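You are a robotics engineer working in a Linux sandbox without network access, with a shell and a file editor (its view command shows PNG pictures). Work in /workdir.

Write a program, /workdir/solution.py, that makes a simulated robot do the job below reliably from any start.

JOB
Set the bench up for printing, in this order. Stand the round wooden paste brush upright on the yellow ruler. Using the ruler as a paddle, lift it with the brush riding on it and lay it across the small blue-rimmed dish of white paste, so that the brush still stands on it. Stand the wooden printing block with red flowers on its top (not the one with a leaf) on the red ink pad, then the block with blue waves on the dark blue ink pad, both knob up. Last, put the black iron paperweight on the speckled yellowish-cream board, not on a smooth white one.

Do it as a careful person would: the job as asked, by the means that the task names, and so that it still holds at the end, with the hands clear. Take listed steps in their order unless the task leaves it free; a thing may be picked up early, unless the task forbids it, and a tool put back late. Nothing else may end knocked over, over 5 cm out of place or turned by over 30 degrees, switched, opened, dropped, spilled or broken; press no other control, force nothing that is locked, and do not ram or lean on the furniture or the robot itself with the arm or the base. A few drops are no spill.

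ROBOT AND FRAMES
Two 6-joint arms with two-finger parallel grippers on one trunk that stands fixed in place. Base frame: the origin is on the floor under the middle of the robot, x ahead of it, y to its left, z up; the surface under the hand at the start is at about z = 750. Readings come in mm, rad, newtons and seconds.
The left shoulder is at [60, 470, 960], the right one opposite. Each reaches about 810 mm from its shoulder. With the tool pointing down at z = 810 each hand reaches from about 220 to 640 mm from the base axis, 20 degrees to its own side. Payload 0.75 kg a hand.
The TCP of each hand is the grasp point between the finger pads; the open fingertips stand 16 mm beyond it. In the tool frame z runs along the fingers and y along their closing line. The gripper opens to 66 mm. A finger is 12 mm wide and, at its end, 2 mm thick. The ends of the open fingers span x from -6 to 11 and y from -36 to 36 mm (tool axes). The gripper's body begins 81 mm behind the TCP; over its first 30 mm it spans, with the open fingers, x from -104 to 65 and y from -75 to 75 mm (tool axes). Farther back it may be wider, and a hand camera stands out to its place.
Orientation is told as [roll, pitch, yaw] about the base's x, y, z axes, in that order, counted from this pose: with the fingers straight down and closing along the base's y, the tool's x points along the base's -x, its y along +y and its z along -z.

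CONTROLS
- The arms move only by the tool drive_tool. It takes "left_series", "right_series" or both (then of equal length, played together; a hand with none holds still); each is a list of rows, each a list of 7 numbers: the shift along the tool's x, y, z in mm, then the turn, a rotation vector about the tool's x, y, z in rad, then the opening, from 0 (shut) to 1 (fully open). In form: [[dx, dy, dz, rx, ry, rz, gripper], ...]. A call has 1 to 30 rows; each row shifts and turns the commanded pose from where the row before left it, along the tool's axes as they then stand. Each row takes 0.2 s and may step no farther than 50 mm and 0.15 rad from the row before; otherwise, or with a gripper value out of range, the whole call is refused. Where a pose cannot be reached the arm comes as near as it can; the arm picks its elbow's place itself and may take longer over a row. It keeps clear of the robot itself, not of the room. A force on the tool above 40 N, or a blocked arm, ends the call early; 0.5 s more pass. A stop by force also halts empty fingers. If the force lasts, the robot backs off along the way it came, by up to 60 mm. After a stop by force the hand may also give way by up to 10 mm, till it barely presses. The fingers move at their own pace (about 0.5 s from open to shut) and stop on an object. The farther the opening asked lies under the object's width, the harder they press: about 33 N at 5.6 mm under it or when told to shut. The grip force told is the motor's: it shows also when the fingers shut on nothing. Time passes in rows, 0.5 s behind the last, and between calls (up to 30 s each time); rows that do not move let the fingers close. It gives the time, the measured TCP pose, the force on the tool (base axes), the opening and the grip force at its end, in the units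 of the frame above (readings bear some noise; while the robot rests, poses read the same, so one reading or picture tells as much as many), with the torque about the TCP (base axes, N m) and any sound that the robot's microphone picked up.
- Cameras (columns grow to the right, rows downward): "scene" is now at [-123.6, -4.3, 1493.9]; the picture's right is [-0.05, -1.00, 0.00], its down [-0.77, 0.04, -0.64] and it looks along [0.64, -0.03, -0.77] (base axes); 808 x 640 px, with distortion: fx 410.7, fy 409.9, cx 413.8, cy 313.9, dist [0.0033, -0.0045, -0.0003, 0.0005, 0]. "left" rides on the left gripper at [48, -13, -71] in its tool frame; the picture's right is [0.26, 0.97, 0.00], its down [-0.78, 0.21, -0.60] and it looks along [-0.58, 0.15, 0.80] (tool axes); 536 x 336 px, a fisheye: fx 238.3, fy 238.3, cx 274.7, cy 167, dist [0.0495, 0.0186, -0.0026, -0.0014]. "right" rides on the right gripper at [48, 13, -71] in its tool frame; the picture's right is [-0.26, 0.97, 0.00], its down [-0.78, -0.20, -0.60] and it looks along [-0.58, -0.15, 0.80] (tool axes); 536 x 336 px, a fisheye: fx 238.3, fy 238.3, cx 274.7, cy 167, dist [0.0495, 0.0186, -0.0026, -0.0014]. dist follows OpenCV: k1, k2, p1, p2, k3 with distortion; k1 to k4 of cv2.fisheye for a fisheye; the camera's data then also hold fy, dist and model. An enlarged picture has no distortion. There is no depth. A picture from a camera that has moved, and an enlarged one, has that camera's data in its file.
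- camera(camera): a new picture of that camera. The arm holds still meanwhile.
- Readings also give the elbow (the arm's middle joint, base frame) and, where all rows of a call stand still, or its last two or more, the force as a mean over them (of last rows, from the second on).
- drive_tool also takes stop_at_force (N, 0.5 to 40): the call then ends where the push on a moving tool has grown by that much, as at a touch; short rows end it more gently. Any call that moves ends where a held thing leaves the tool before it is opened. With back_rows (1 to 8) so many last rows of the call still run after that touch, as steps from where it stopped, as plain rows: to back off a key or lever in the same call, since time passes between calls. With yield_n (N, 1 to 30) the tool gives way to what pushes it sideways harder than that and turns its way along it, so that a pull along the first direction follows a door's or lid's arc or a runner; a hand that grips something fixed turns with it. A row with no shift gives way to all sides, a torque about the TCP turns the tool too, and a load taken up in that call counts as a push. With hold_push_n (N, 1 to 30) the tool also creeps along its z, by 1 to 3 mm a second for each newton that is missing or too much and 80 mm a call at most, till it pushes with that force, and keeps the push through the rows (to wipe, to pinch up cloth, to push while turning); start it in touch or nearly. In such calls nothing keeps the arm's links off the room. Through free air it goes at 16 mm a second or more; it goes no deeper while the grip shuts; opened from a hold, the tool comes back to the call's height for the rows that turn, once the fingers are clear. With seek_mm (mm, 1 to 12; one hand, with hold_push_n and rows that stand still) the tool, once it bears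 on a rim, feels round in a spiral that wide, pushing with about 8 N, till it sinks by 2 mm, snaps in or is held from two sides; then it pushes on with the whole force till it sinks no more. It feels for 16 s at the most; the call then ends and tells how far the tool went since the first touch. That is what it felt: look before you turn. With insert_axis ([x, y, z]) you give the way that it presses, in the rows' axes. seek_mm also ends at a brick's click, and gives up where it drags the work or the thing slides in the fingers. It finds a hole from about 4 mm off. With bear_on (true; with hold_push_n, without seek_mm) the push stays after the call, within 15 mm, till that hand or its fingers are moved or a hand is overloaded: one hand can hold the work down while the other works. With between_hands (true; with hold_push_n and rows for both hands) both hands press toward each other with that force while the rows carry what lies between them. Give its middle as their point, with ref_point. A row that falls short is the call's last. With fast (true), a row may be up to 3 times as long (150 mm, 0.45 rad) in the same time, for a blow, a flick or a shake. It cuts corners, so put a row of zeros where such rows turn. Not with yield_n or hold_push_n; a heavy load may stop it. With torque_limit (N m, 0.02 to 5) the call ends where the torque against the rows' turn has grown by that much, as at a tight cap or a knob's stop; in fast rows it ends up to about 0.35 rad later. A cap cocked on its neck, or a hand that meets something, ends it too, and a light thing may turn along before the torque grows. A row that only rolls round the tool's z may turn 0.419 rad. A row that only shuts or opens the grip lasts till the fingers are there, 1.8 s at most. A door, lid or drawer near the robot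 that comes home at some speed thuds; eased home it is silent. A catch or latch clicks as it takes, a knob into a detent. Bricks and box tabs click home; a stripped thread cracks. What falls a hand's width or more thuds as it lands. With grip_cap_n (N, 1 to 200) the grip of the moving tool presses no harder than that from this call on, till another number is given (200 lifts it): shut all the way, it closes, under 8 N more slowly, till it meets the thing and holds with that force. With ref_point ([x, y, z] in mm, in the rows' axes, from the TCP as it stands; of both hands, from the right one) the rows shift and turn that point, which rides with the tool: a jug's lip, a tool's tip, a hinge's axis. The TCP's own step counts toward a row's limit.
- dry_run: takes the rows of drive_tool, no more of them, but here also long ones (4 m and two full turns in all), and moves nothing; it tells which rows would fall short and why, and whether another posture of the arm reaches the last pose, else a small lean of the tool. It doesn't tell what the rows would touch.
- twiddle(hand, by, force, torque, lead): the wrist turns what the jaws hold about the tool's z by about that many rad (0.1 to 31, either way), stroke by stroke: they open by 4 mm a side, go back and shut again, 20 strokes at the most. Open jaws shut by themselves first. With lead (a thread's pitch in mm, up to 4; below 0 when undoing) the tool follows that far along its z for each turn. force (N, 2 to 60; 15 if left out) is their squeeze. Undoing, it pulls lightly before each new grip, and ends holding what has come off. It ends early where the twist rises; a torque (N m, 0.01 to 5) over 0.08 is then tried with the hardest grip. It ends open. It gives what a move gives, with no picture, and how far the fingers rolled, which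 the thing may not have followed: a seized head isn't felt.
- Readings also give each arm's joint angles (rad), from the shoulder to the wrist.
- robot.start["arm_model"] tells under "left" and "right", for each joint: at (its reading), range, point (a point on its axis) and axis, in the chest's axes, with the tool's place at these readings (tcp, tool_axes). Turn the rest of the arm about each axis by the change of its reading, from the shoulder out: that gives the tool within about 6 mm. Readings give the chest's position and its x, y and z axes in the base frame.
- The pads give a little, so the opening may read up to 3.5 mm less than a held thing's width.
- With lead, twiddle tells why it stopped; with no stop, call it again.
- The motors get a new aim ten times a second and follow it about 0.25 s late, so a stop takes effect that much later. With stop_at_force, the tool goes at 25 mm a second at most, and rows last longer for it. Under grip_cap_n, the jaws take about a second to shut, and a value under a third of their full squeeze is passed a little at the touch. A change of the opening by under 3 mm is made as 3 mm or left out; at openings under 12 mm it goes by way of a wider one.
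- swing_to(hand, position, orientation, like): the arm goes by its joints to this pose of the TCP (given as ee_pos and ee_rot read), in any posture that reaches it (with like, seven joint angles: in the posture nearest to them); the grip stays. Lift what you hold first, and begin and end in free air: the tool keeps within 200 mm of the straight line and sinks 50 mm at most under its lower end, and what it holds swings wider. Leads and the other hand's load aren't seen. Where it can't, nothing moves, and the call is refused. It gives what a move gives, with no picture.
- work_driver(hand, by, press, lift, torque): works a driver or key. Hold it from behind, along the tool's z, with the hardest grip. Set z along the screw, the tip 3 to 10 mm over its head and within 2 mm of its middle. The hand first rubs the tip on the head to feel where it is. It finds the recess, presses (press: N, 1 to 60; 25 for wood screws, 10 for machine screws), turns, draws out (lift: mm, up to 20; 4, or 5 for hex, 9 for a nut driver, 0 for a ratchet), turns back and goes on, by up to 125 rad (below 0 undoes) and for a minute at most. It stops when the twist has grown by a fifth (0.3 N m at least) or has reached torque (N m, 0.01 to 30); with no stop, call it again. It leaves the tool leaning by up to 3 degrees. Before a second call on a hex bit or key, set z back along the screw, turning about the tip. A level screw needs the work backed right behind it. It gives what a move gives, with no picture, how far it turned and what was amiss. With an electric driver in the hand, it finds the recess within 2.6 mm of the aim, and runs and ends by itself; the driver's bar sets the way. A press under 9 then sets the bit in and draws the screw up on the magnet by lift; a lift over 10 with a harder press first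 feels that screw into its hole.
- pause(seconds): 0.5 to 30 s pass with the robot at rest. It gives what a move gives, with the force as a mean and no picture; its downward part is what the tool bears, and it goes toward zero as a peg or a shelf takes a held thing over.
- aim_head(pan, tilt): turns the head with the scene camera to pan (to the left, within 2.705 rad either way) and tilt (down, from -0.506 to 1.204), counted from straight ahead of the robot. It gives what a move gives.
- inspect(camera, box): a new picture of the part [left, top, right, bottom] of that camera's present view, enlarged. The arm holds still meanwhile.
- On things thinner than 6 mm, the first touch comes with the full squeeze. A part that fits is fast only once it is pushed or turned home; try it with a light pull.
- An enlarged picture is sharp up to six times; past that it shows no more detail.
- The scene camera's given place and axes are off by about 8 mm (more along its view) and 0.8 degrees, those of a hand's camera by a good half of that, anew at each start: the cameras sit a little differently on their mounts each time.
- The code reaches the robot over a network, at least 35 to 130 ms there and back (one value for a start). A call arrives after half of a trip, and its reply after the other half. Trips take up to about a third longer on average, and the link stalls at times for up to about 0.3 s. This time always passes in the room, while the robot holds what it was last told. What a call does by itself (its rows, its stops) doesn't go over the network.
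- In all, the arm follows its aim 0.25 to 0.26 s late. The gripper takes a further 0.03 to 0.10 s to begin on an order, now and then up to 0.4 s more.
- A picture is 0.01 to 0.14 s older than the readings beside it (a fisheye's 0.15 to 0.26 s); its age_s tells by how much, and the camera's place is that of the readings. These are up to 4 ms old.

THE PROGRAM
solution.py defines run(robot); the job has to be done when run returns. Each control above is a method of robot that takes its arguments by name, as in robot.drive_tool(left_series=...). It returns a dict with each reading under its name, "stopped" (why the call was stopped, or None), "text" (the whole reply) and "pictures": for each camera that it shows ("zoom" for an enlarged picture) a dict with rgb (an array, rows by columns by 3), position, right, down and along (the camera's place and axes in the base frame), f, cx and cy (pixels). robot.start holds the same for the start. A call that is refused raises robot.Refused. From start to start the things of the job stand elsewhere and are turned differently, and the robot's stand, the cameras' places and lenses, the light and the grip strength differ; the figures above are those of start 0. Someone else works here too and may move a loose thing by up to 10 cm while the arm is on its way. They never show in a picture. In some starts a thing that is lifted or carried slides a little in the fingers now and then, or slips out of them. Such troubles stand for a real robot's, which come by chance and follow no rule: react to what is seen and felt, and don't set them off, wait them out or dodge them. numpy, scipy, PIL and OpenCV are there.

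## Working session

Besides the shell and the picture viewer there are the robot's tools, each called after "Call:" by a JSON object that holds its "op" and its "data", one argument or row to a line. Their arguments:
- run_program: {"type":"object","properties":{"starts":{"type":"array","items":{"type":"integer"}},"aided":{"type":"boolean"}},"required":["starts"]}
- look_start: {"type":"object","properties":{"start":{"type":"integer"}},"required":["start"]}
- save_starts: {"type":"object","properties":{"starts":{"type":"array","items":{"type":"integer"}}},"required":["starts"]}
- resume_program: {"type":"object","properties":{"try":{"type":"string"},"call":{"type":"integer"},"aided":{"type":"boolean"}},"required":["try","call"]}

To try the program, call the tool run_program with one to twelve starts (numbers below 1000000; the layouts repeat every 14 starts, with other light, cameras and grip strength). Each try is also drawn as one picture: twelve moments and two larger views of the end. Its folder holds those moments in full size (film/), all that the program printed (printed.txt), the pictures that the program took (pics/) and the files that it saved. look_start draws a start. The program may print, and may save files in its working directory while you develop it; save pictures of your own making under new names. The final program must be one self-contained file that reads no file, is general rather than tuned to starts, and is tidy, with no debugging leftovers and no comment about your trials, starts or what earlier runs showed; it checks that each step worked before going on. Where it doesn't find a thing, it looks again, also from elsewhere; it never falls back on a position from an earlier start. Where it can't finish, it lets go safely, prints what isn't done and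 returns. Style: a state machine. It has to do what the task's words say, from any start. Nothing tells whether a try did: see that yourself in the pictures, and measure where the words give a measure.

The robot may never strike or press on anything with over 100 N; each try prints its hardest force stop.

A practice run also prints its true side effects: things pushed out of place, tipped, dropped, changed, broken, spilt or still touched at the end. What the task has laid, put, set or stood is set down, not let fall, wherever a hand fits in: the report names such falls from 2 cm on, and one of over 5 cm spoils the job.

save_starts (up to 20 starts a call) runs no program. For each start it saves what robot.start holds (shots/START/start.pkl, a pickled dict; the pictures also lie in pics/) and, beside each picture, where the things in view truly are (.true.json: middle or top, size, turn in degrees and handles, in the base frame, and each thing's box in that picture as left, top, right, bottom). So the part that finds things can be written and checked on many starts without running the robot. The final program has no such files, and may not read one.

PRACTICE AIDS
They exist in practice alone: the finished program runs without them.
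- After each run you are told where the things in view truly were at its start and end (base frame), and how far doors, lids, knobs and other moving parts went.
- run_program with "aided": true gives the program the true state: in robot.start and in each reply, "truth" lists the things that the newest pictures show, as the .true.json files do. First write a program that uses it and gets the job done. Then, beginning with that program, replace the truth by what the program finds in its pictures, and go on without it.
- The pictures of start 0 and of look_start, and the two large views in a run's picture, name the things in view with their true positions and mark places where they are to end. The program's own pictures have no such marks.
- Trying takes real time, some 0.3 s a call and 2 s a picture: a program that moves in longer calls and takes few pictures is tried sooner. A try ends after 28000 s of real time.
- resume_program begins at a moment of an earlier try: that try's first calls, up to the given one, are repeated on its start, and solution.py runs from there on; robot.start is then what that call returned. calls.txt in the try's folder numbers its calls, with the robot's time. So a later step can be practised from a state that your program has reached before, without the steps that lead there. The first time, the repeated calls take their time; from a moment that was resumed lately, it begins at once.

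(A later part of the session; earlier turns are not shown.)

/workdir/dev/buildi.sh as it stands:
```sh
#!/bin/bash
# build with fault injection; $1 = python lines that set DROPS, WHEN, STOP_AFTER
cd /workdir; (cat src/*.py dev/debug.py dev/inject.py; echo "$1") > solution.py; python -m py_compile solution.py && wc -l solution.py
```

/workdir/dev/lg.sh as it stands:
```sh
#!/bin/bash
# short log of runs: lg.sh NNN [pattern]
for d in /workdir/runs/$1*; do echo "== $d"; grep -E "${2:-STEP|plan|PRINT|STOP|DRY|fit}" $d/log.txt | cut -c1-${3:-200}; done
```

```bash
cd /workdir; dev/lg.sh 021 "plan.*ruler|short|track|PRINT" 190 | head -150
```

```text
== /workdir/runs/021_start137
 120.5   plan 18.0 ruler r lean0.33 tw0.9,-0.7 s335,423 h45 n3 d-139 + ruler l lean0.00 tw-0.4,-0.4 s543,543 d70
 220.1   plan 18.7 ruler l lean0.33 tw-0.5,1.1 s427,551 h51 n3 d148 + ruler r lean0.00 tw0.8,0.8 s420,420 d-56
 269.7     track 76 9 z766.5 pitch-1.1 roll-0.1 grip[-55.7   0.2  17.4] n[30, 12, 18] true (769.0, 0)
 269.7     short 3.22
 272.3     track 82 7 z769.6 pitch-1.2 roll-0.2 grip[-58.9   0.2  17.4] n[32, 15, 21] true (773.0, 0)
 272.3     short 0.2
 287.0     track 76 7 z772.9 pitch2.2 roll-0.2 grip[145.    1.2   2.2] n[52, 9] true (771.0, 0)
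 290.2     track 68 15 z799.7 pitch-0.1 roll-0.2 grip[143.9   1.4   4. ] n[52, 10] true (800.0, 2)
 300.3     track 44 2 z796.6 pitch-3.1 roll-0.3 grip[138.5   0.6  -0.7] n[22, 23] true (797.0, 3)
 304.9     track 41 0 z800.0 pitch-0.6 roll-0.1 grip[138.4   1.1  -0.7] n[19, 21] true (801.0, 1)
 309.7     track 41 1 z787.6 pitch-0.2 roll-0.6 grip[138.4   1.2  -0.6] n[20, 22] true (789.0, 0)
 501.6 PRINT The bench is set up.
== /workdir/runs/021_start140
 118.5   plan 12.9 ruler l lean-0.33 tw2.6,2.1 s433,511 h41 n2 d110 + ruler r lean0.00 tw0.6,0.6 s441,441 d-62
 205.4   plan 12.9 ruler l lean-0.33 tw2.6,2.1 s433,511 h41 n2 d110 + ruler r lean0.00 tw0.6,0.6 s441,441 d-62
 250.0     track 72 0 z766.3 pitch-0.4 roll0.3 grip[-62.4  -0.2  17.6] n[31, 17, 17] true (768.0, 0)
 250.0     short 1.81
 264.0     track 71 0 z764.6 pitch0.1 roll0.3 grip[112.4  -0.5   4.3] n[50, 15] true (764.0, 1)
 266.8     track 71 0 z789.0 pitch-0.6 roll0.2 grip[112.4  -0.7   4.8] n[51, 12] true (790.0, 1)
 270.7     track 67 0 z791.7 pitch-0.3 roll0.3 grip[113.4  -0.6   4.1] n[50, 13] true (792.0, 1)
 273.0     track 68 0 z786.2 pitch-0.0 roll0.1 grip[113.2  -0.6   2.9] n[50, 14] true (784.0, 1)
 452.8 PRINT The bench is set up.
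== /workdir/runs/021_start141
 119.5   plan 21.9 ruler l lean0.33 tw-0.6,1.4 s334,533 h61 n3 d148 + ruler r lean0.00 tw0.6,0.6 s507,507 d-56
 216.0   plan 23.3 ruler l lean0.33 tw-0.6,1.4 s343,533 h61 n3 d148 + ruler r lean0.00 tw0.6,0.6 s498,498 d-56
 262.8     track 82 10 z766.6 pitch-0.0 roll0.1 grip[-58.4   0.1  17.6] n[33, 19, 21] true (768.0, 0)
 262.8     short 2.79
 265.4     track 90 1 z771.2 pitch0.2 roll-0.1 grip[-63.8   0.2  17.8] n[38, 17, 23] true (773.0, 0)
 265.4     short -2.4
 280.4     track 80 2 z770.0 pitch-0.9 roll-0.1 grip[136.2   0.7  -0.9] n[55, 10] true (770.0, 1)
 283.9     track 81 3 z809.2 pitch-0.4 roll0.2 grip[135.8   0.9   0.5] n[55, 13] true (810.0, 1)
 288.5     track 80 5 z811.6 pitch-0.8 roll0.1 grip[136.4   0.5  -0.9] n[55, 18] true (812.0, 1)
 300.2     track 47 1 z811.3 pitch0.1 roll-0.0 grip[135.1   0.8  -1.4] n[22, 26] true (812.0, 0)
 305.2     track 49 1 z787.4 pitch-0.5 roll0.1 grip[135.1   0.9  -1.2] n[23, 25] true (788.0, 1)
 459.0 PRINT In state carry: stopped in row 9 (left hand): the held thing left the tool; the commanded pose is now the measured one
 460.2 PRINT In state redirect: the hand does not hold the paperweight
 523.6 PRINT The bench is set up.
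== /workdir/runs/021_start142
 119.8   plan 32.5 ruler r lean0.00 tw-0.0,0.5 s513,505 h20 n4 d30 STOP[290. -50.] 90
 187.1     track 79 0 z749.9 pitch-0.1 roll0.1 grip[30.3  0.2 18.6] n[35, 43] true (752.0, 0)
 190.2     track 85 0 z770.0 pitch0.0 roll0.1 grip[30.8  0.2 18.6] n[40, 44] true (772.0, 0)
 192.8     track 91 0 z770.7 pitch0.1 roll0.1 grip[31.2  0.2 18.8] n[47, 44] true (772.0, 0)
 195.2     track 93 0 z771.9 pitch0.1 roll-0.0 grip[30.9  0.2 18.5] n[49, 44] true (773.0, 0)
 199.7     track 100 0 z770.8 pitch-0.2 roll0.0 grip[30.8  0.1 18.3] n[57, 39] true (772.0, 0)
 202.1     track 100 0 z765.4 pitch0.2 roll-0.0 grip[30.7  0.1 18.5] n[57, 38] true (767.0, 0)
 230.1   plan 26.4 ruler r lean0.33 tw0.7,-0.7 s316,491 h61 n2 d-139 + ruler l lean0.00 tw-0.5,-0.5 s504,504 d70
 301.8   plan 26.6 ruler r lean0.33 tw0.7,-0.7 s311,491 h61 n2 d-139 + ruler l lean0.00 tw-0.5,-0.5 s511,511 d70
 345.5     track 98 0 z766.1 pitch-0.1 roll0.0 grip[60.8  0.4 18.8] n[40, 34, 19] true (768.0, 0)
 345.5     short 2.0
 361.0     track 90 0 z764.1 pitch-0.7 roll0.0 grip[-149.5    0.3    4.5] n[59, 29] true (765.0, 1)
 364.7     track 91 0 z808.3 pitch-1.2 roll0.3 grip[-150.1   -0.3    2.9] n[60, 30] true (809.0, 1)
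 374.2     track 47 1 z805.4 pitch-0.8 roll-0.0 grip[-151.2    0.3    5.2] n[20, 26] true (807.0, 1)
 380.2     track 51 0 z784.4 pitch-0.8 roll-0.2 grip[-150.9    0.4    4.9] n[22, 24] true (786.0, 1)
 555.9 PRINT The bench is set up.
== /workdir/runs/021_start144
 122.3   plan 28.1 ruler r lean0.33 tw1.2,-0.2 s342,387 h43 n3 d-139 + ruler l lean0.00 tw-0.3,-0.3 s576,576 d86
 122.3   plan 22.1 ruler r lean0.00 tw0.8,0.5 s455,506 h20 n2 d30 STOP[290. -50.] 90
 197.4     track 94 1 z750.9 pitch0.0 roll0.0 grip[28.7 -0.3 17.3] n[57, 36] true (752.0, 0)
 200.6     track 95 1 z770.4 pitch0.2 roll0.3 grip[28.4 -0.3 17. ] n[57, 36] true (771.0, 0)
 204.4     track 98 0 z769.7 pitch-0.1 roll0.2 grip[28.8 -0.2 17.3] n[57, 40] true (770.0, 0)
 212.2     track 97 0 z766.8 pitch-0.3 roll-0.0 grip[28.3 -0.2 16.6] n[57, 41] true (767.0, 0)
 241.1   plan 12.6 ruler r lean0.33 tw0.7,-0.3 s307,378 h43 n2 d-148 + ruler l lean0.00 tw-0.5,-0.5 s513,513 d62
 316.4   plan 12.6 ruler r lean0.33 tw0.7,-0.3 s307,378 h43 n2 d-148 + ruler l lean0.00 tw-0.5,-0.5 s513,513 d62
 380.2     track 98 0 z765.4 pitch0.6 roll0.0 grip[59.5  0.2 20.5] n[43, 36, 19] true (768.0, 0)
 380.2     short 5.74
 384.1     track 92 1 z774.5 pitch0.3 roll0.0 grip[60.3  0.4 18. ] n[41, 32, 19] true (774.0, 0)
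 384.1     short -2.22
 399.8     track 92 0 z772.0 pitch-1.1 roll0.0 grip[-149.4   -0.3    2.5] n[62, 31] true (772.0, 1)
 403.0     track 89 0 z791.1 pitch-0.7 roll0.5 grip[-149.4   -0.3    2.2] n[61, 28] true (791.0, 1)
 409.9     track 75 0 z789.9 pitch-1.1 roll0.1 grip[-148.4   -0.1    1.9] n[47, 31] true (790.0, 1)
 415.8     track 76 0 z786.0 pitch-1.1 roll0.1 grip[-148.4   -0.1    1.9] n[47, 29] true (786.0, 1)
 598.6 PRINT The bench is set up.
== /workdir/runs/021_start145
 123.0   plan 43.4 ruler l lean0.33 tw-0.6,-0.3 s493,491 h47 n3 d148 + ruler r lean0.00 tw0.7,0.7 s356,356 d-56
 123.0   plan 29.3 ruler r lean0.00 tw0.6,0.5 s425,462 h20 n2 d30 STOP[ 290. -100.] 90
 195.9     track 98 2 z750.6 pitch0.3 roll-0.1 grip[30.8 -0.2 17.1] n[57, 29] true (752.0, 0)
 199.1     track 99 2 z768.4 pitch-0.2 roll-0.1 grip[31.4 -0.2 17.6] n[57, 30] true (770.0, 1)
 202.4     track 97 2 z770.9 pitch0.2 roll-0.1 grip[31.3 -0.2 16.9] n[57, 29] true (772.0, 0)
 207.0     track 97 2 z765.0 pitch-0.2 roll0.2 grip[30.7 -0.2 16.5] n[57, 28] true (765.0, 1)
 235.5   plan 18.3 ruler r lean0.33 tw0.8,-0.6 s276,425 h51 n3 d-148 + ruler l lean0.00 tw-0.4,-0.4 s563,563 d56
 301.9   plan 18.7 ruler r lean0.33 tw0.8,-0.6 s276,425 h51 n3 d-148 + ruler l lean0.00 tw-0.4,-0.4 s558,558 d62
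 347.0 PRINT In state hand_over: stopped in row 4 (left hand): the held thing left the tool; the commanded pose is now the measured one
 380.0   plan 18.7 ruler r lean0.33 tw0.8,-0.6 s277,425 h51 n3 d-148 + ruler l lean0.00 tw-0.4,-0.4 s558,558 d62
 432.6     track 96 2 z768.7 pitch0.4 roll0.1 grip[57.8  0.2 18.9] n[43, 24, 16] true (769.0, 0)
 432.6     short -1.54
 449.8     track 98 3 z761.4 pitch-2.4 roll0.2 grip[-151.2   -0.6    2.3] n[62, 23] true (763.0, 2)
 454.4     track 94 0 z801.1 pitch-0.5 roll-0.2 grip[-150.9   -0.9    2.7] n[61, 22] true (803.0, 0)
 463.6     track 69 0 z801.2 pitch-0.2 roll-0.5 grip[-150.4   -0.     3.1] n[41, 27] true (802.0, 1)
 468.1     track 56 0 z798.6 pitch-0.9 roll-0.1 grip[-150.7    0.1    3.4] n[30, 28] true (799.0, 1)
 476.4     track 57 0 z783.0 pitch-0.9 roll-0.3 grip[-151.2    0.1    3.6] n[30, 29] true (783.0, 2)
 508.6 PRINT In state approach: the flower block is not where it was
 682.9 PRINT The bench is set up.
== /workdir/runs/021_start148
 122.2   plan 26.9 ruler l lean0.33 tw-0.7,1.2 s451,578 h61 n3 d148 + ruler r lean0.00 tw0.4,0.4 s369,369 d-56
 122.2   plan 26.2 ruler r lean0.00 tw0.4,0.5 s448,461 h20 n2 d30 STOP[ 290. -100.] 90
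 198.0     track 100 0 z750.6 pitch0.0 roll0.0 grip[30.8 -0.3 17.4] n[57, 42] true (752.0, 0)
 201.2     track 100 0 z771.5 pitch0.2 roll-0.0 grip[31.2 -0.2 18.3] n[57, 41] true (773.0, 0)
 204.5     track 98 0 z772.6 pitch-0.3 roll-0.0 grip[30.6 -0.3 16.7] n[57, 42] true (773.0, 0)
 208.2     track 100 0 z764.4 pitch0.2 roll-0.3 grip[30.2 -0.3 16.6] n[57, 41] true (765.0, 0)
 234.0   plan 18.4 ruler r lean0.33 tw0.8,-0.9 s278,426 h45 n3 d-148 + ruler l lean0.00 tw-0.4,-0.4 s563,563 d56
 310.4   plan 18.9 ruler r lean0.33 tw0.8,-0.9 s278,426 h45 n3 d-148 + ruler l lean0.00 tw-0.4,-0.4 s558,558 d62
 363.6     track 96 0 z766.0 pitch0.1 roll0.0 grip[60.2  0.3 18.5] n[43, 33, 17] true (768.0, 0)
 363.6     short 2.54
 367.3     track 93 0 z770.3 pitch0.5 roll-0.1 grip[60.2  0.3 18.3] n[42, 31, 17] true (772.0, 0)
 367.3     short -2.76
 384.0     track 90 0 z768.4 pitch-1.2 roll-0.0 grip[-149.9   -0.2   -0.8] n[60, 28] true (769.0, 1)
 387.1     track 89 1 z792.9 pitch-1.2 roll-0.2 grip[-150.1   -1.    -2.3] n[59, 30] true (794.0, 0)
 393.4     track 78 0 z793.1 pitch0.0 roll-0.4 grip[-150.    -0.5   -0.8] n[57, 21] true (794.0, 0)
 399.4     track 48 0 z790.5 pitch-0.9 roll-0.1 grip[-151.2    0.4   -0.2] n[27, 22] true (792.0, 1)
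 405.1     track 51 0 z787.6 pitch-0.3 roll0.2 grip[-152.3    0.3   -0.6] n[29, 21] true (789.0, 0)
 586.7 PRINT The bench is set up.
== /workdir/runs/021_start150
 116.7   plan 13.1 ruler l lean0.33 tw-0.6,0.1 s403,402 h47 n3 d148 + ruler r lean0.00 tw0.6,0.6 s447,447 d-56
 204.9   plan 14.1 ruler l lean0.33 tw-0.6,0.1 s403,402 h47 n3 d148 + ruler r lean0.00 tw0.6,0.6 s442,442 d-62
 248.8     track 88 0 z766.9 pitch0.3 roll0.2 grip[-61.3  -0.1  18.2] n[40, 29, 15] true (768.0, 0)
 248.8     short 0.28
 262.9     track 89 0 z763.3 pitch-0.3 roll0.2 grip[148.9   0.8   5.3] n[60, 24] true (764.0, 1)
 266.1     track 87 2 z794.6 pitch-0.3 roll-0.2 grip[148.3   0.9   6.5] n[60, 21] true (796.0, 1)
 269.9     track 90 0 z796.9 pitch-1.3 roll0.4 grip[150.4   0.2   2.9] n[62, 22] true (797.0, 1)
 275.5     track 74 0 z793.7 pitch-0.6 roll-0.1 grip[148.8   0.6   4.1] n[53, 20] true (795.0, 1)
 278.0     track 71 0 z785.4 pitch-0.3 roll-0.2 grip[148.1   0.7   4.6] n[52, 18] true (786.0, 1)
 445.0 PRINT The bench is set up.
```

```bash
cd /workdir; dev/buildi.sh "DROPS={'brush':1,'flower block':2,'wave block':2,'paperweight':2};WHEN=(.1,.95);STOP_AFTER=False"
```

```text
1578 solution.py
```

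Call:
{"op": "run_program", "data": {
  "starts": [143,146,147,149,152,153],
  "aided": true
}}

```text
start 143: the program ran to its end; ended at 817 s after 644 calls; force stops 0; side effects: none; picture: runs/022_start143/film.png
truly, at the start (base frame, mm): round paste brush middle [363.0, 190.0, 797.0], turned 7.0 degrees; ruler middle [258.0, -38.0, 751.0], turned 80.0 degrees; dish of rice paste middle [388.0, 55.0, 761.0], turned -162.0 degrees; plum printing block middle [346.0, -323.0, 786.0], turned 46.0 degrees; red pigment pad middle [511.0, -266.0, 759.0], turned -6.0 degrees; wave printing block middle [351.0, -192.0, 786.0], turned 68.0 degrees; indigo pigment pad middle [540.0, -110.0, 759.0], turned -90.0 degrees; iron paperweight middle [411.0, 302.0, 770.0], turned 155.0 degrees; rough cream art board middle [555.0, 310.0, 751.0], turned -88.0 degrees; sponge middle [550.0, 165.0, 766.0]; kitchen scale tare button middle [624.0, -125.0, 769.0], slid to -0.0 (shut 0.0, open 2.0); pink cards in an open sleeve middle [320.0, -550.0, 751.0], turned -90.0 degrees; blue wave gift box lid middle [540.0, -540.0, 779.0], turned -88.0 degrees; blue wave gift box middle [540.0, -540.0, 770.0], turned -88.0 degrees; kitchen scale middle [710.0, -70.0, 759.0], turned -90.0 degrees
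truly, at the end (base frame, mm): round paste brush middle [386.0, 61.0, 822.0], turned -25.0 degrees; ruler middle [388.0, 55.0, 773.0], turned 85.0 degrees; dish of rice paste middle [388.0, 55.0, 761.0], turned -162.0 degrees; plum printing block middle [512.0, -267.0, 804.0], turned 85.0 degrees; red pigment pad middle [511.0, -266.0, 759.0], turned -6.0 degrees; wave printing block middle [542.0, -112.0, 804.0], turned 89.0 degrees; indigo pigment pad middle [539.0, -110.0, 759.0], turned -90.0 degrees; iron paperweight middle [556.0, 309.0, 772.0], turned 161.0 degrees; rough cream art board middle [556.0, 310.0, 751.0], turned -88.0 degrees; pink cards in an open sleeve middle [320.0, -550.0, 751.0], turned -90.0 degrees; blue wave gift box lid middle [540.0, -540.0, 779.0], turned -88.0 degrees; blue wave gift box middle [540.0, -540.0, 770.0], turned -88.0 degrees; blank art board middle [560.0, 610.0, 751.0], turned -87.0 degrees; blank art board middle [560.0, 460.0, 751.0], turned -92.0 degrees; wave paper offcut middle [540.0, 725.0, 750.0], turned -6.0 degrees; cream pulp coaster middle [540.0, 820.0, 751.0], turned -85.0 degrees
truly, parts that move: kitchen scale tare button slides from 0 (shut) to 2 (open) mm: -0 at the start, -0 to -0 on the way, -0 at the end; middle bench drawer slides from 0 (shut) to 360 (open) mm: 0 at the start, 0 to 0 on the way, 0 at the end; right bench drawer slides from 0 (shut) to 360 (open) mm: 0 at the start, 0 to 0 on the way, 0 at the end; sealer arm turns from -28 (shut) to 0 (open) degrees: -28 at the start, -28 to -28 on the way, -28 at the end; sealer timer dial turns from -60 (shut) to 60 (open) degrees: -60 at the start, -60 to -60 on the way, -60 at the end
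284 In state carry: INJECTED drop of brush
315 after drop {'round pas': ([290.0, 56.0, 800.0], 0), 'ruler': ([293.0, 51.0, 751.0], 0)} found 9
446 In state carry: INJECTED drop of flower block
447 In state redirect: the hand does not hold the flower block
457 after drop {'round pas': ([386.0, 61.0, 822.0], 0), 'ruler': ([388.0, 55.0, 773.0], 0), 'plum prin': ([360.0, -322.0, 786.0], 0)} found 9
481 In state carry: INJECTED drop of flower block
482 In state redirect: the hand does not hold the flower block
492 after drop {'round pas': ([386.0, 61.0, 822.0], 0), 'ruler': ([388.0, 55.0, 773.0], 0), 'plum prin': ([361.0, -321.0, 786.0], 0)} found 9
573 In state carry: INJECTED drop of wave block
574 In state redirect: the hand does not hold the wave block
587 after drop {'round pas': ([386.0, 61.0, 822.0], 0), 'ruler': ([388.0, 55.0, 773.0], 0), 'wave prin': ([522.0, -126.0, 804.0], 0)} found 9
614 In state carry: stopped in row 3 (right hand): the held thing left the tool; the commanded pose is now the measured one
616 In state redirect: the hand does not hold the wave block
709 In state carry: INJECTED drop of paperweight
710 In state redirect: the hand does not hold the paperweight
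722 after drop {'round pas': ([386.0, 61.0, 822.0], 0), 'ruler': ([388.0, 55.0, 773.0], 0), 'iron pape': ([447.0, 300.0, 770.0], 0)} found 9
748 In state carry: INJECTED drop of paperweight
749 In state redirect: the hand does not hold the paperweight
760 after drop {'round pas': ([386.0, 61.0, 822.0], 0), 'ruler': ([388.0, 55.0, 773.0], 0), 'iron pape': ([470.0, 300.0, 771.0], 3)} found 9
816 The bench is set up.

start 146: the program ran to its end; ended at 534 s after 435 calls; force stops 0; side effects: none; picture: runs/022_start146/film.png
truly, at the start (base frame, mm): round paste brush middle [375.0, -78.0, 797.0], turned -108.0 degrees; ruler middle [311.0, -66.0, 751.0], turned 88.0 degrees; dish of rice paste middle [520.0, -71.0, 761.0], turned -162.0 degrees; plum printing block middle [306.0, -400.0, 786.0], turned -112.0 degrees; red pigment pad middle [527.0, -403.0, 759.0], turned 169.0 degrees; wave printing block middle [391.0, -245.0, 786.0], turned 71.0 degrees; indigo pigment pad middle [540.0, -210.0, 759.0], turned -90.0 degrees; iron paperweight middle [393.0, 56.0, 770.0], turned 33.0 degrees; rough cream art board middle [483.0, 207.0, 751.0], turned 62.0 degrees; sponge middle [550.0, 65.0, 766.0]; kitchen scale tare button middle [624.0, -225.0, 769.0], slid to -0.0 (shut 0.0, open 2.0)
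truly, at the end (base frame, mm): round paste brush middle [527.0, -71.0, 822.0], turned -166.0 degrees; ruler middle [520.0, -70.0, 773.0], turned 30.0 degrees; dish of rice paste middle [520.0, -71.0, 761.0], turned -162.0 degrees; plum printing block middle [527.0, -403.0, 804.0], turned -101.0 degrees; red pigment pad middle [527.0, -403.0, 759.0], turned 169.0 degrees; wave printing block middle [541.0, -210.0, 804.0], turned 90.0 degrees; indigo pigment pad middle [540.0, -210.0, 759.0], turned -90.0 degrees; iron paperweight middle [484.0, 207.0, 772.0], turned 35.0 degrees; rough cream art board middle [483.0, 207.0, 751.0], turned 62.0 degrees; pink cards in an open sleeve middle [320.0, -650.0, 751.0], turned -90.0 degrees; blue wave gift box lid middle [540.0, -640.0, 779.0], turned -88.0 degrees; blue wave gift box middle [540.0, -640.0, 770.0], turned -88.0 degrees; wave paper offcut middle [540.0, 625.0, 750.0], turned -6.0 degrees; blank art board middle [560.0, 510.0, 751.0], turned -87.0 degrees; cream pulp coaster middle [540.0, 720.0, 751.0], turned -85.0 degrees; blank art board middle [560.0, 360.0, 751.0], turned -92.0 degrees
truly, parts that move: kitchen scale tare button slides from 0 (shut) to 2 (open) mm: -0 at the start, -0 to -0 on the way, -0 at the end; middle bench drawer slides from 0 (shut) to 360 (open) mm: 0 at the start, 0 to 0 on the way, 0 at the end; right bench drawer slides from 0 (shut) to 360 (open) mm: 0 at the start, 0 to 0 on the way, 0 at the end; sealer arm turns from -28 (shut) to 0 (open) degrees: -28 at the start, -28 to -28 on the way, -28 at the end; sealer timer dial turns from -60 (shut) to 60 (open) degrees: -60 at the start, -60 to -60 on the way, -60 at the end
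181 In state carry: INJECTED drop of brush
209 after drop {'round pas': ([315.0, -61.0, 800.0], 0), 'ruler': ([311.0, -66.0, 751.0], 0)} found 9
428 In state carry: INJECTED drop of paperweight
429 In state redirect: the hand does not hold the paperweight
442 after drop {'round pas': ([527.0, -71.0, 822.0], 0), 'ruler': ([520.0, -70.0, 773.0], 0), 'iron pape': ([411.0, 82.0, 770.0], 0)} found 9
468 In state carry: INJECTED drop of paperweight
469 In state redirect: the hand does not hold the paperweight
482 after drop {'round pas': ([527.0, -71.0, 822.0], 0), 'ruler': ([520.0, -70.0, 773.0], 0), 'iron pape': ([411.0, 83.0, 770.0], 0)} found 9
533 The bench is set up.

start 147: the program ran to its end; ended at 595 s after 482 calls; force stops 0; side effects: none; picture: runs/022_start147/film.png
truly, at the start (base frame, mm): round paste brush middle [371.0, 170.0, 797.0], turned 108.0 degrees; ruler middle [292.0, -13.0, 751.0], turned 91.0 degrees; dish of rice paste middle [409.0, -29.0, 761.0], turned -75.0 degrees; plum printing block middle [273.0, -386.0, 786.0], turned 51.0 degrees; red pigment pad middle [517.0, -318.0, 759.0], turned 12.0 degrees; wave printing block middle [402.0, -161.0, 786.0], turned -98.0 degrees; indigo pigment pad middle [540.0, -160.0, 759.0], turned -90.0 degrees; iron paperweight middle [391.0, 278.0, 770.0], turned 41.0 degrees; rough cream art board middle [525.0, 240.0, 751.0], turned -80.0 degrees; sponge middle [550.0, 115.0, 766.0]; kitchen scale tare button middle [624.0, -175.0, 769.0], slid to -0.0 (shut 0.0, open 2.0); blank art board middle [560.0, 410.0, 751.0], turned -92.0 degrees; rinsing bowl middle [730.0, 130.0, 784.0], turned -90.0 degrees
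truly, at the end (base frame, mm): round paste brush middle [405.0, -27.0, 822.0], turned 52.0 degrees; ruler middle [409.0, -28.0, 773.0], turned 35.0 degrees; dish of rice paste middle [409.0, -29.0, 761.0], turned -75.0 degrees; plum printing block middle [516.0, -319.0, 804.0], turned 12.0 degrees; red pigment pad middle [517.0, -318.0, 759.0], turned 12.0 degrees; wave printing block middle [539.0, -161.0, 804.0], turned -95.0 degrees; indigo pigment pad middle [540.0, -160.0, 759.0], turned -90.0 degrees; iron paperweight middle [527.0, 240.0, 772.0], turned 50.0 degrees; rough cream art board middle [525.0, 240.0, 751.0], turned -80.0 degrees; pink cards in an open sleeve middle [320.0, -600.0, 751.0], turned -90.0 degrees; blue wave gift box lid middle [540.0, -590.0, 779.0], turned -88.0 degrees; blue wave gift box middle [540.0, -590.0, 770.0], turned -88.0 degrees; blank art board middle [560.0, 560.0, 751.0], turned -87.0 degrees; wave paper offcut middle [540.0, 675.0, 750.0], turned -6.0 degrees; blank art board middle [560.0, 410.0, 751.0], turned -92.0 degrees; cream pulp coaster middle [540.0, 770.0, 751.0], turned -85.0 degrees
truly, parts that move: kitchen scale tare button slides from 0 (shut) to 2 (open) mm: -0 at the start, -0 to -0 on the way, -0 at the end; middle bench drawer slides from 0 (shut) to 360 (open) mm: 0 at the start, 0 to 0 on the way, 0 at the end; right bench drawer slides from 0 (shut) to 360 (open) mm: 0 at the start, 0 to 0 on the way, 0 at the end; sealer arm turns from -28 (shut) to 0 (open) degrees: -28 at the start, -28 to -28 on the way, -28 at the end; sealer timer dial turns from -60 (shut) to 60 (open) degrees: -60 at the start, -60 to -60 on the way, -60 at the end
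439 In state carry: INJECTED drop of paperweight
440 In state redirect: the hand does not hold the paperweight
451 after drop {'round pas': ([405.0, -27.0, 822.0], 0), 'ruler': ([409.0, -28.0, 773.0], 0), 'iron pape': ([399.0, 274.0, 770.0], 0)} found 9
474 In state carry: INJECTED drop of paperweight
476 In state redirect: the hand does not hold the paperweight
486 after drop {'round pas': ([405.0, -27.0, 822.0], 0), 'ruler': ([409.0, -28.0, 773.0], 0), 'iron pape': ([409.0, 270.0, 770.0], 0)} found 9
499 In state approach: the paperweight is not where it was
531 In state carry: stopped in row 8 (left hand): the held thing left the tool; the commanded pose is now the measured one
532 In state redirect: the hand does not hold the paperweight
595 The bench is set up.

start 149: the program ran to its end; ended at 569 s after 430 calls; force stops 0; side effects: none; picture: runs/022_start149/film.png
truly, at the start (base frame, mm): round paste brush middle [430.0, 211.0, 797.0], turned -34.0 degrees; ruler middle [267.0, -29.0, 751.0], turned -81.0 degrees; dish of rice paste middle [409.0, 18.0, 761.0], turned -179.0 degrees; plum printing block middle [301.0, -327.0, 786.0], turned -174.0 degrees; red pigment pad middle [505.0, -282.0, 759.0], turned -16.0 degrees; wave printing block middle [391.0, -109.0, 786.0], turned 58.0 degrees; indigo pigment pad middle [540.0, -110.0, 759.0], turned -90.0 degrees; iron paperweight middle [301.0, 198.0, 770.0], turned 5.0 degrees; rough cream art board middle [541.0, 309.0, 751.0], turned 94.0 degrees; kitchen scale tare button middle [624.0, -125.0, 769.0], slid to -0.0 (shut 0.0, open 2.0); sponge middle [550.0, 165.0, 766.0]
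truly, at the end (base frame, mm): round paste brush middle [408.0, 17.0, 822.0], turned -110.0 degrees; ruler middle [409.0, 18.0, 773.0], turned -150.0 degrees; dish of rice paste middle [409.0, 18.0, 761.0], turned -179.0 degrees; plum printing block middle [504.0, -282.0, 804.0], turned 164.0 degrees; red pigment pad middle [505.0, -282.0, 759.0], turned -16.0 degrees; wave printing block middle [540.0, -111.0, 804.0], turned 90.0 degrees; indigo pigment pad middle [540.0, -111.0, 759.0], turned -90.0 degrees; iron paperweight middle [539.0, 309.0, 772.0], turned 5.0 degrees; rough cream art board middle [541.0, 309.0, 751.0], turned 94.0 degrees; pink cards in an open sleeve middle [320.0, -550.0, 751.0], turned -90.0 degrees; blue wave gift box lid middle [540.0, -540.0, 779.0], turned -88.0 degrees; blue wave gift box middle [540.0, -540.0, 770.0], turned -88.0 degrees; blank art board middle [560.0, 610.0, 751.0], turned -87.0 degrees; blank art board middle [560.0, 460.0, 751.0], turned -92.0 degrees; wave paper offcut middle [540.0, 725.0, 750.0], turned -6.0 degrees; cream pulp coaster middle [540.0, 820.0, 751.0], turned -85.0 degrees
truly, parts that move: kitchen scale tare button slides from 0 (shut) to 2 (open) mm: -0 at the start, -0 to -0 on the way, -0 at the end; right bench drawer slides from 0 (shut) to 360 (open) mm: 0 at the start, 0 to 0 on the way, 0 at the end; middle bench drawer slides from 0 (shut) to 360 (open) mm: 0 at the start, 0 to 0 on the way, 0 at the end; sealer arm turns from -28 (shut) to 0 (open) degrees: -28 at the start, -28 to -28 on the way, -28 at the end; sealer timer dial turns from -60 (shut) to 60 (open) degrees: -60 at the start, -60 to -60 on the way, -60 at the end
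383 In state carry: INJECTED drop of wave block
384 In state redirect: the hand does not hold the wave block
396 after drop {'round pas': ([408.0, 17.0, 822.0], 0), 'ruler': ([409.0, 18.0, 773.0], 0), 'wave prin': ([517.0, -123.0, 804.0], 0)} found 9
425 In state carry: INJECTED drop of wave block
426 In state redirect: the hand does not hold the wave block
438 after drop {'round pas': ([408.0, 17.0, 822.0], 0), 'ruler': ([409.0, 18.0, 773.0], 0), 'wave prin': ([520.0, -121.0, 804.0], 0)} found 9
515 In state carry: INJECTED drop of paperweight
516 In state redirect: the hand does not hold the paperweight
528 after drop {'round pas': ([408.0, 17.0, 822.0], 0), 'ruler': ([409.0, 18.0, 773.0], 0), 'iron pape': ([310.0, 199.0, 770.0], 0)} found 9
555 In state carry: INJECTED drop of paperweight
556 In state redirect: the hand does not hold the paperweight
568 after drop {'round pas': ([408.0, 17.0, 822.0], 0), 'ruler': ([409.0, 18.0, 773.0], 0), 'iron pape': ([539.0, 309.0, 772.0], 0)} found 9
568 The bench is set up.

start 152: the program ran to its end; ended at 556 s after 408 calls; force stops 0; side effects: paste brush tipped; picture: runs/022_start152/film.png
truly, at the start (base frame, mm): round paste brush middle [428.0, 83.0, 797.0], turned -140.0 degrees; ruler middle [272.0, -119.0, 751.0], turned 89.0 degrees; dish of rice paste middle [445.0, -38.0, 761.0], turned -91.0 degrees; plum printing block middle [338.0, -416.0, 786.0], turned -126.0 degrees; red pigment pad middle [473.0, -357.0, 759.0], turned 8.0 degrees; wave printing block middle [338.0, -273.0, 786.0], turned -93.0 degrees; indigo pigment pad middle [540.0, -160.0, 759.0], turned -90.0 degrees; iron paperweight middle [337.0, 303.0, 770.0], turned -56.0 degrees; rough cream art board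 middle [561.0, 237.0, 751.0], turned 85.0 degrees; kitchen scale tare button middle [624.0, -175.0, 769.0], slid to -0.0 (shut 0.0, open 2.0); sponge middle [550.0, 115.0, 766.0]; blue wave gift box lid middle [540.0, -590.0, 779.0], turned -88.0 degrees; blue wave gift box middle [540.0, -590.0, 770.0], turned -88.0 degrees; pink cards in an open sleeve middle [320.0, -600.0, 751.0], turned -90.0 degrees; kitchen scale middle [710.0, -120.0, 759.0], turned -90.0 degrees; sealer arm middle [800.0, -477.0, 894.0], turned to -28.0 degrees (shut -28.0, open 0.0)
truly, at the end (base frame, mm): round paste brush middle [330.0, -54.0, 770.0], turned 117.0 degrees; ruler middle [444.0, -41.0, 783.0], turned 99.0 degrees; dish of rice paste middle [445.0, -38.0, 761.0], turned -91.0 degrees; plum printing block middle [474.0, -356.0, 804.0], turned -82.0 degrees; red pigment pad middle [473.0, -357.0, 759.0], turned 8.0 degrees; wave printing block middle [437.0, -193.0, 791.0], turned -98.0 degrees; indigo pigment pad middle [540.0, -160.0, 759.0], turned -90.0 degrees; iron paperweight middle [337.0, 303.0, 770.0], turned -56.0 degrees; rough cream art board middle [561.0, 237.0, 751.0], turned 85.0 degrees; pink cards in an open sleeve middle [320.0, -600.0, 751.0], turned -90.0 degrees; blue wave gift box lid middle [540.0, -590.0, 779.0], turned -88.0 degrees; blue wave gift box middle [540.0, -590.0, 770.0], turned -88.0 degrees; blank art board middle [560.0, 560.0, 751.0], turned -87.0 degrees; wave paper offcut middle [540.0, 675.0, 750.0], turned -6.0 degrees; blank art board middle [560.0, 410.0, 751.0], turned -92.0 degrees; cream pulp coaster middle [540.0, 770.0, 751.0], turned -85.0 degrees
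truly, parts that move: kitchen scale tare button slides from 0 (shut) to 2 (open) mm: -0 at the start, -0 to -0 on the way, -0 at the end; sealer arm turns from -28 (shut) to 0 (open) degrees: -28 at the start, -28 to -28 on the way, -28 at the end; right bench drawer slides from 0 (shut) to 360 (open) mm: 0 at the start, 0 to 0 on the way, 0 at the end; middle bench drawer slides from 0 (shut) to 360 (open) mm: 0 at the start, 0 to 0 on the way, 0 at the end; sealer timer dial turns from -60 (shut) to 60 (open) degrees: -60 at the start, -60 to -60 on the way, -60 at the end
192 In state carry: INJECTED drop of brush
232 after drop {'round pas': ([272.0, -120.0, 800.0], 0), 'ruler': ([272.0, -119.0, 751.0], 0)} found 9
392 In state approach: the wave block is not where it was
430 In state carry: INJECTED drop of wave block
431 In state redirect: the hand does not hold the wave block
442 after drop {'round pas': ([330.0, -54.0, 770.0], 93), 'ruler': ([444.0, -41.0, 783.0], 12), 'wave prin': ([437.0, -193.0, 791.0], 10)} found 8
556 Not done: the brush on the ruler; the ruler on the dish; the wave block on the blue pad; the paperweight on the cream board.

start 153: the program ran to its end; ended at 814 s after 631 calls; force stops 0; side effects: none; picture: runs/022_start153/film.png
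truly, at the start (base frame, mm): round paste brush middle [426.0, 246.0, 797.0], turned 176.0 degrees; ruler middle [253.0, -37.0, 751.0], turned -111.0 degrees; dish of rice paste middle [406.0, 106.0, 761.0], turned 147.0 degrees; plum printing block middle [256.0, -280.0, 786.0], turned -163.0 degrees; red pigment pad middle [531.0, -298.0, 759.0], turned 46.0 degrees; wave printing block middle [388.0, -140.0, 786.0], turned 93.0 degrees; indigo pigment pad middle [509.0, -123.0, 759.0], turned 64.0 degrees; iron paperweight middle [343.0, 217.0, 770.0], turned 179.0 degrees; rough cream art board middle [547.0, 318.0, 751.0], turned -78.0 degrees; kitchen scale tare button middle [624.0, -125.0, 769.0], slid to -0.0 (shut 0.0, open 2.0); sponge middle [550.0, 165.0, 766.0]; kitchen scale middle [710.0, -70.0, 759.0], turned -90.0 degrees
truly, at the end (base frame, mm): round paste brush middle [408.0, 110.0, 822.0], turned 111.0 degrees; ruler middle [409.0, 107.0, 773.0], turned -104.0 degrees; dish of rice paste middle [406.0, 106.0, 761.0], turned 147.0 degrees; plum printing block middle [529.0, -298.0, 804.0], turned -136.0 degrees; red pigment pad middle [531.0, -298.0, 759.0], turned 46.0 degrees; wave printing block middle [510.0, -124.0, 804.0], turned 65.0 degrees; indigo pigment pad middle [509.0, -123.0, 759.0], turned 64.0 degrees; iron paperweight middle [548.0, 318.0, 772.0], turned -178.0 degrees; rough cream art board middle [547.0, 318.0, 751.0], turned -78.0 degrees; pink cards in an open sleeve middle [320.0, -550.0, 751.0], turned -90.0 degrees; blue wave gift box lid middle [540.0, -540.0, 779.0], turned -88.0 degrees; blue wave gift box middle [540.0, -540.0, 770.0], turned -88.0 degrees; blank art board middle [560.0, 610.0, 751.0],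 turned -87.0 degrees; blank art board middle [560.0, 460.0, 751.0], turned -92.0 degrees; wave paper offcut middle [540.0, 725.0, 750.0], turned -6.0 degrees; cream pulp coaster middle [540.0, 820.0, 751.0], turned -85.0 degrees
truly, parts that move: kitchen scale tare button slides from 0 (shut) to 2 (open) mm: -0 at the start, -0 to -0 on the way, -0 at the end; middle bench drawer slides from 0 (shut) to 360 (open) mm: 0 at the start, 0 to 0 on the way, 0 at the end; right bench drawer slides from 0 (shut) to 360 (open) mm: 0 at the start, 0 to 0 on the way, 0 at the end; sealer arm turns from -28 (shut) to 0 (open) degrees: -28 at the start, -28 to -28 on the way, -28 at the end; sealer timer dial turns from -60 (shut) to 60 (open) degrees: -60 at the start, -60 to -60 on the way, -60 at the end
291 In state carry: INJECTED drop of brush
303 In state set_down: stopped in row 2 (left hand): the held thing left the tool; the commanded pose is now the measured one
304 In state redirect: the hand does not hold the brush
318 after drop {'round pas': ([313.0, -20.0, 799.0], 7), 'ruler': ([288.0, 2.0, 751.0], 0)} found 9
572 In state carry: INJECTED drop of wave block
573 In state redirect: the hand does not hold the wave block
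584 after drop {'round pas': ([408.0, 110.0, 822.0], 0), 'ruler': ([409.0, 107.0, 773.0], 0), 'wave prin': ([402.0, -132.0, 786.0], 0)} found 9
614 In state carry: INJECTED drop of wave block
615 In state redirect: the hand does not hold the wave block
627 after drop {'round pas': ([408.0, 110.0, 822.0], 0), 'ruler': ([409.0, 107.0, 773.0], 0), 'wave prin': ([475.0, -125.0, 804.0], 0)} found 9
714 In state carry: INJECTED drop of paperweight
715 In state redirect: the hand does not hold the paperweight
726 after drop {'round pas': ([408.0, 110.0, 822.0], 0), 'ruler': ([409.0, 107.0, 773.0], 0), 'iron pape': ([382.0, 335.0, 770.0], 0)} found 9
749 In state carry: INJECTED drop of paperweight
751 In state redirect: the hand does not hold the paperweight
761 after drop {'round pas': ([408.0, 110.0, 822.0], 0), 'ruler': ([409.0, 107.0, 773.0], 0), 'iron pape': ([383.0, 334.0, 770.0], 0)} found 9
813 The bench is set up.
```

```bash
cd /workdir; cut -c1-220 runs/022_start152/log.txt | grep -v "      s \|      e \|touch" | sed -n '/^ 3[6-9][0-9]/,$p' | head -120; ls runs/022_start152 runs/022_start152/film; ls runs/022_start152/pics | tail -70 | head -50
```

```text
 366.7 state release
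 367.8     probe [ 0.29 -0.89  0.41] 18 miss [0.1 0.1 0.1] F [-0.2  0.4 -1.8] ([474.0, -356.0, 805.0], 0)
 369.3 state withdraw
 377.2 state survey
 377.2     locate dish 0.77 0.56 12 1 [ 1.6 -0.3  0. ]
 377.2     locate red pad 0.8 0.64 25 0 [ 0.8 -0.3  0. ]
 377.2     locate blue pad 1.0 0.67 35 0 [ 0.8 -0.1  0. ]
 377.2     locate cream board 1.0 1.0 40 0 [1.7 0.3 0. ]
 377.2     locate ruler 0.92 0.86 65 1 [ 0.5 -0.9  0. ]
 377.2     locate flower block 0.93 0.81 29 0 [ 1.2 -0.4  0. ]
 377.2     locate wave block 0.86 0.42 16 0 [ 1.2 -0.6  0. ]
 377.2     locate paperweight 0.97 1.0 24 0 [ 0.5 -0.7  0. ]
 377.2     locate brush 1.0 0.92 26 0 [ 2.2 -0.3  0. ]
 377.2 state choose
 377.2 STEP the wave block on the blue pad
 377.2   plan 5.9 wave  r lean0.45 tw-0.4,-0.3 s266,493 h40 n2
 377.2 state approach
 388.6   TRUEMOVE wave printing block [338.0, -273.0, 786.0] -93.0 -> [322.0, -333.0, 787.0] -91.0 0
 389.6   TRUEMOVE wave printing block [322.0, -333.0, 787.0] -91.0 -> [318.0, -347.0, 786.0] -91.0 0
 389.6     probe [ 0.69  0.01 -0.14] 64 miss [-0.77  0.66  0.56] F [2.1 2.4 6.5] ([318.0, -347.0, 786.0], 0)
 391.8     moved wave block 5 61
 391.8 PRINT In state approach: the wave block is not where it was
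 391.8 state recover
 401.0 state withdraw
 401.0 state survey
 401.0     locate dish 0.77 0.56 12 1 [ 1.6 -0.3  0. ]
 401.0     locate red pad 0.8 0.64 25 0 [ 0.8 -0.3  0. ]
 401.0     locate blue pad 1.0 0.72 35 0 [ 0.9 -0.1  0. ]
 401.0     locate cream board 1.0 1.0 40 0 [1.7 0.3 0. ]
 401.0     locate ruler 0.89 0.71 57 10 [  1.8 -12.7   0. ]
 401.0     locate flower block 0.93 0.81 29 0 [ 1.2 -0.4  0. ]
 401.0     locate wave block 0.88 0.42 29 0 [ 1.5 -1.2  0. ]
 401.0     locate paperweight 0.97 1.0 24 0 [ 0.5 -0.7  0. ]
 401.0     locate brush 1.0 0.92 26 0 [ 2.2 -0.3  0. ]
 401.0 state choose
 401.0 STEP the wave block on the blue pad
 401.0   plan 8.1 wave  r lean0.45 tw0.4,0.3 s212,492 h40 n3
 401.0 state approach
 413.9     probe [-0.28 -0.11  0.4 ] 48 miss [ 0.29 -0.38  0.29] F [ 2.6 -2.   7.2] ([318.0, -347.0, 786.0], 0)
 416.1 state take
 419.8     gap 26.2 32.1
 419.8 state carry
 419.8     gap 26.2 32.1
 421.8     gap 26.2 32.0
 426.8   TRUEMOVE round paste brush [446.0, -41.0, 822.0] -133.0 -> [370.0, -133.0, 773.0] -69.0 103
 426.8   TRUEMOVE ruler [447.0, -40.0, 773.0] 96.0 -> [444.0, -41.0, 783.0] 99.0 12
 428.4   TRUEMOVE round paste brush [370.0, -133.0, 773.0] -69.0 -> [331.0, -55.0, 770.0] 117.0 93
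 429.8 PRINT In state carry: INJECTED drop of wave block
 429.8 state recover
 431.0 state redirect
 431.0     gap 0.0 23.1
 431.0 PRINT In state redirect: the hand does not hold the wave block
 431.0 state recover
 442.3 state withdraw
 442.3 state survey
 442.3     locate dish 0.85 0.67 18 0 [ 1.6 -0.3  0. ]
 442.3     locate red pad 0.8 0.64 25 0 [ 0.8 -0.3  0. ]
 442.3     locate blue pad 1.0 0.67 33 0 [ 0.9 -0.1  0. ]
 442.3     locate cream board 1.0 1.0 40 0 [1.7 0.3 0. ]
 442.3     locate ruler 0.89 0.28 66 11 [ 9.2  1.9 22. ]
 442.3     locate flower block 0.93 0.81 29 0 [ 1.2 -0.4  0. ]
 442.3     locate wave block 0.85 0.36 32 0 [4.2 0.9 1. ]
 442.3     locate paperweight 0.97 1.0 24 0 [ 0.5 -0.7  0. ]
 442.3     unseen brush 0.58
 442.3 state choose
 442.3 PRINT after drop {'round pas': ([330.0, -54.0, 770.0], 93), 'ruler': ([444.0, -41.0, 783.0], 12), 'wave prin': ([437.0, -193.0, 791.0], 10)} found 8
 442.3 state look_around
 555.7     locate dish 0.85 0.67 18 0 [ 1.6 -0.4  0. ]
 555.7     locate red pad 0.8 0.64 25 0 [ 0.8 -0.3  0. ]
 555.7     locate blue pad 1.0 0.69 33 0 [ 0.8 -0.2  0. ]
 555.7     locate cream board 1.0 1.0 40 0 [1.7 0.3 0. ]
 555.7     locate ruler 0.89 0.47 59 16 [ 9.8 24.  22. ]
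 555.7     locate flower block 0.93 0.81 29 0 [ 1.2 -0.4  0. ]
 555.7     locate wave block 0.92 0.36 31 0 [4.6 0.8 1. ]
 555.7     locate paperweight 0.97 1.0 24 0 [ 0.5 -0.7  0. ]
 555.7     unseen brush 0.58
 555.7     unseen brush 0.68
 555.7 state choose
 555.7 state finish
 555.7 PRINT Not done: the brush on the ruler; the ruler on the dish; the wave block on the blue pad; the paperweight on the cream board.
runs/022_start152:
calls.txt
film
film.png
log.txt
pics
printed.txt
rec.pkl
solution.py

runs/022_start152/film:
00_0s.png
01_24s.png
02_49s.png
03_75s.png
04_100s.png
05_142s.png
06_190s.png
07_241s.png
08_301s.png
09_376s.png
10_465s.png
11_556s.png
334_zoom.json
334_zoom.png
335_zoom.json
335_zoom.png
337_right.json
337_right.png
345_zoom.json
345_zoom.png
346_zoom.json
346_zoom.png
347_zoom.json
347_zoom.png
352_right.json
352_right.png
353_zoom.json
353_zoom.png
354_zoom.json
354_zoom.png
355_zoom.json
355_zoom.png
356_zoom.json
356_zoom.png
357_zoom.json
357_zoom.png
359_right.json
359_right.png
376_zoom.json
376_zoom.png
377_zoom.json
377_zoom.png
378_zoom.json
378_zoom.png
382_left.json
382_left.png
386_left.json
386_left.png
391_left.json
391_left.png
395_left.json
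395_left.png
399_left.json
399_left.png
403_left.json
403_left.png
408_left.json
408_left.png
412_left.json
412_left.png
417_right.json
417_right.png
```

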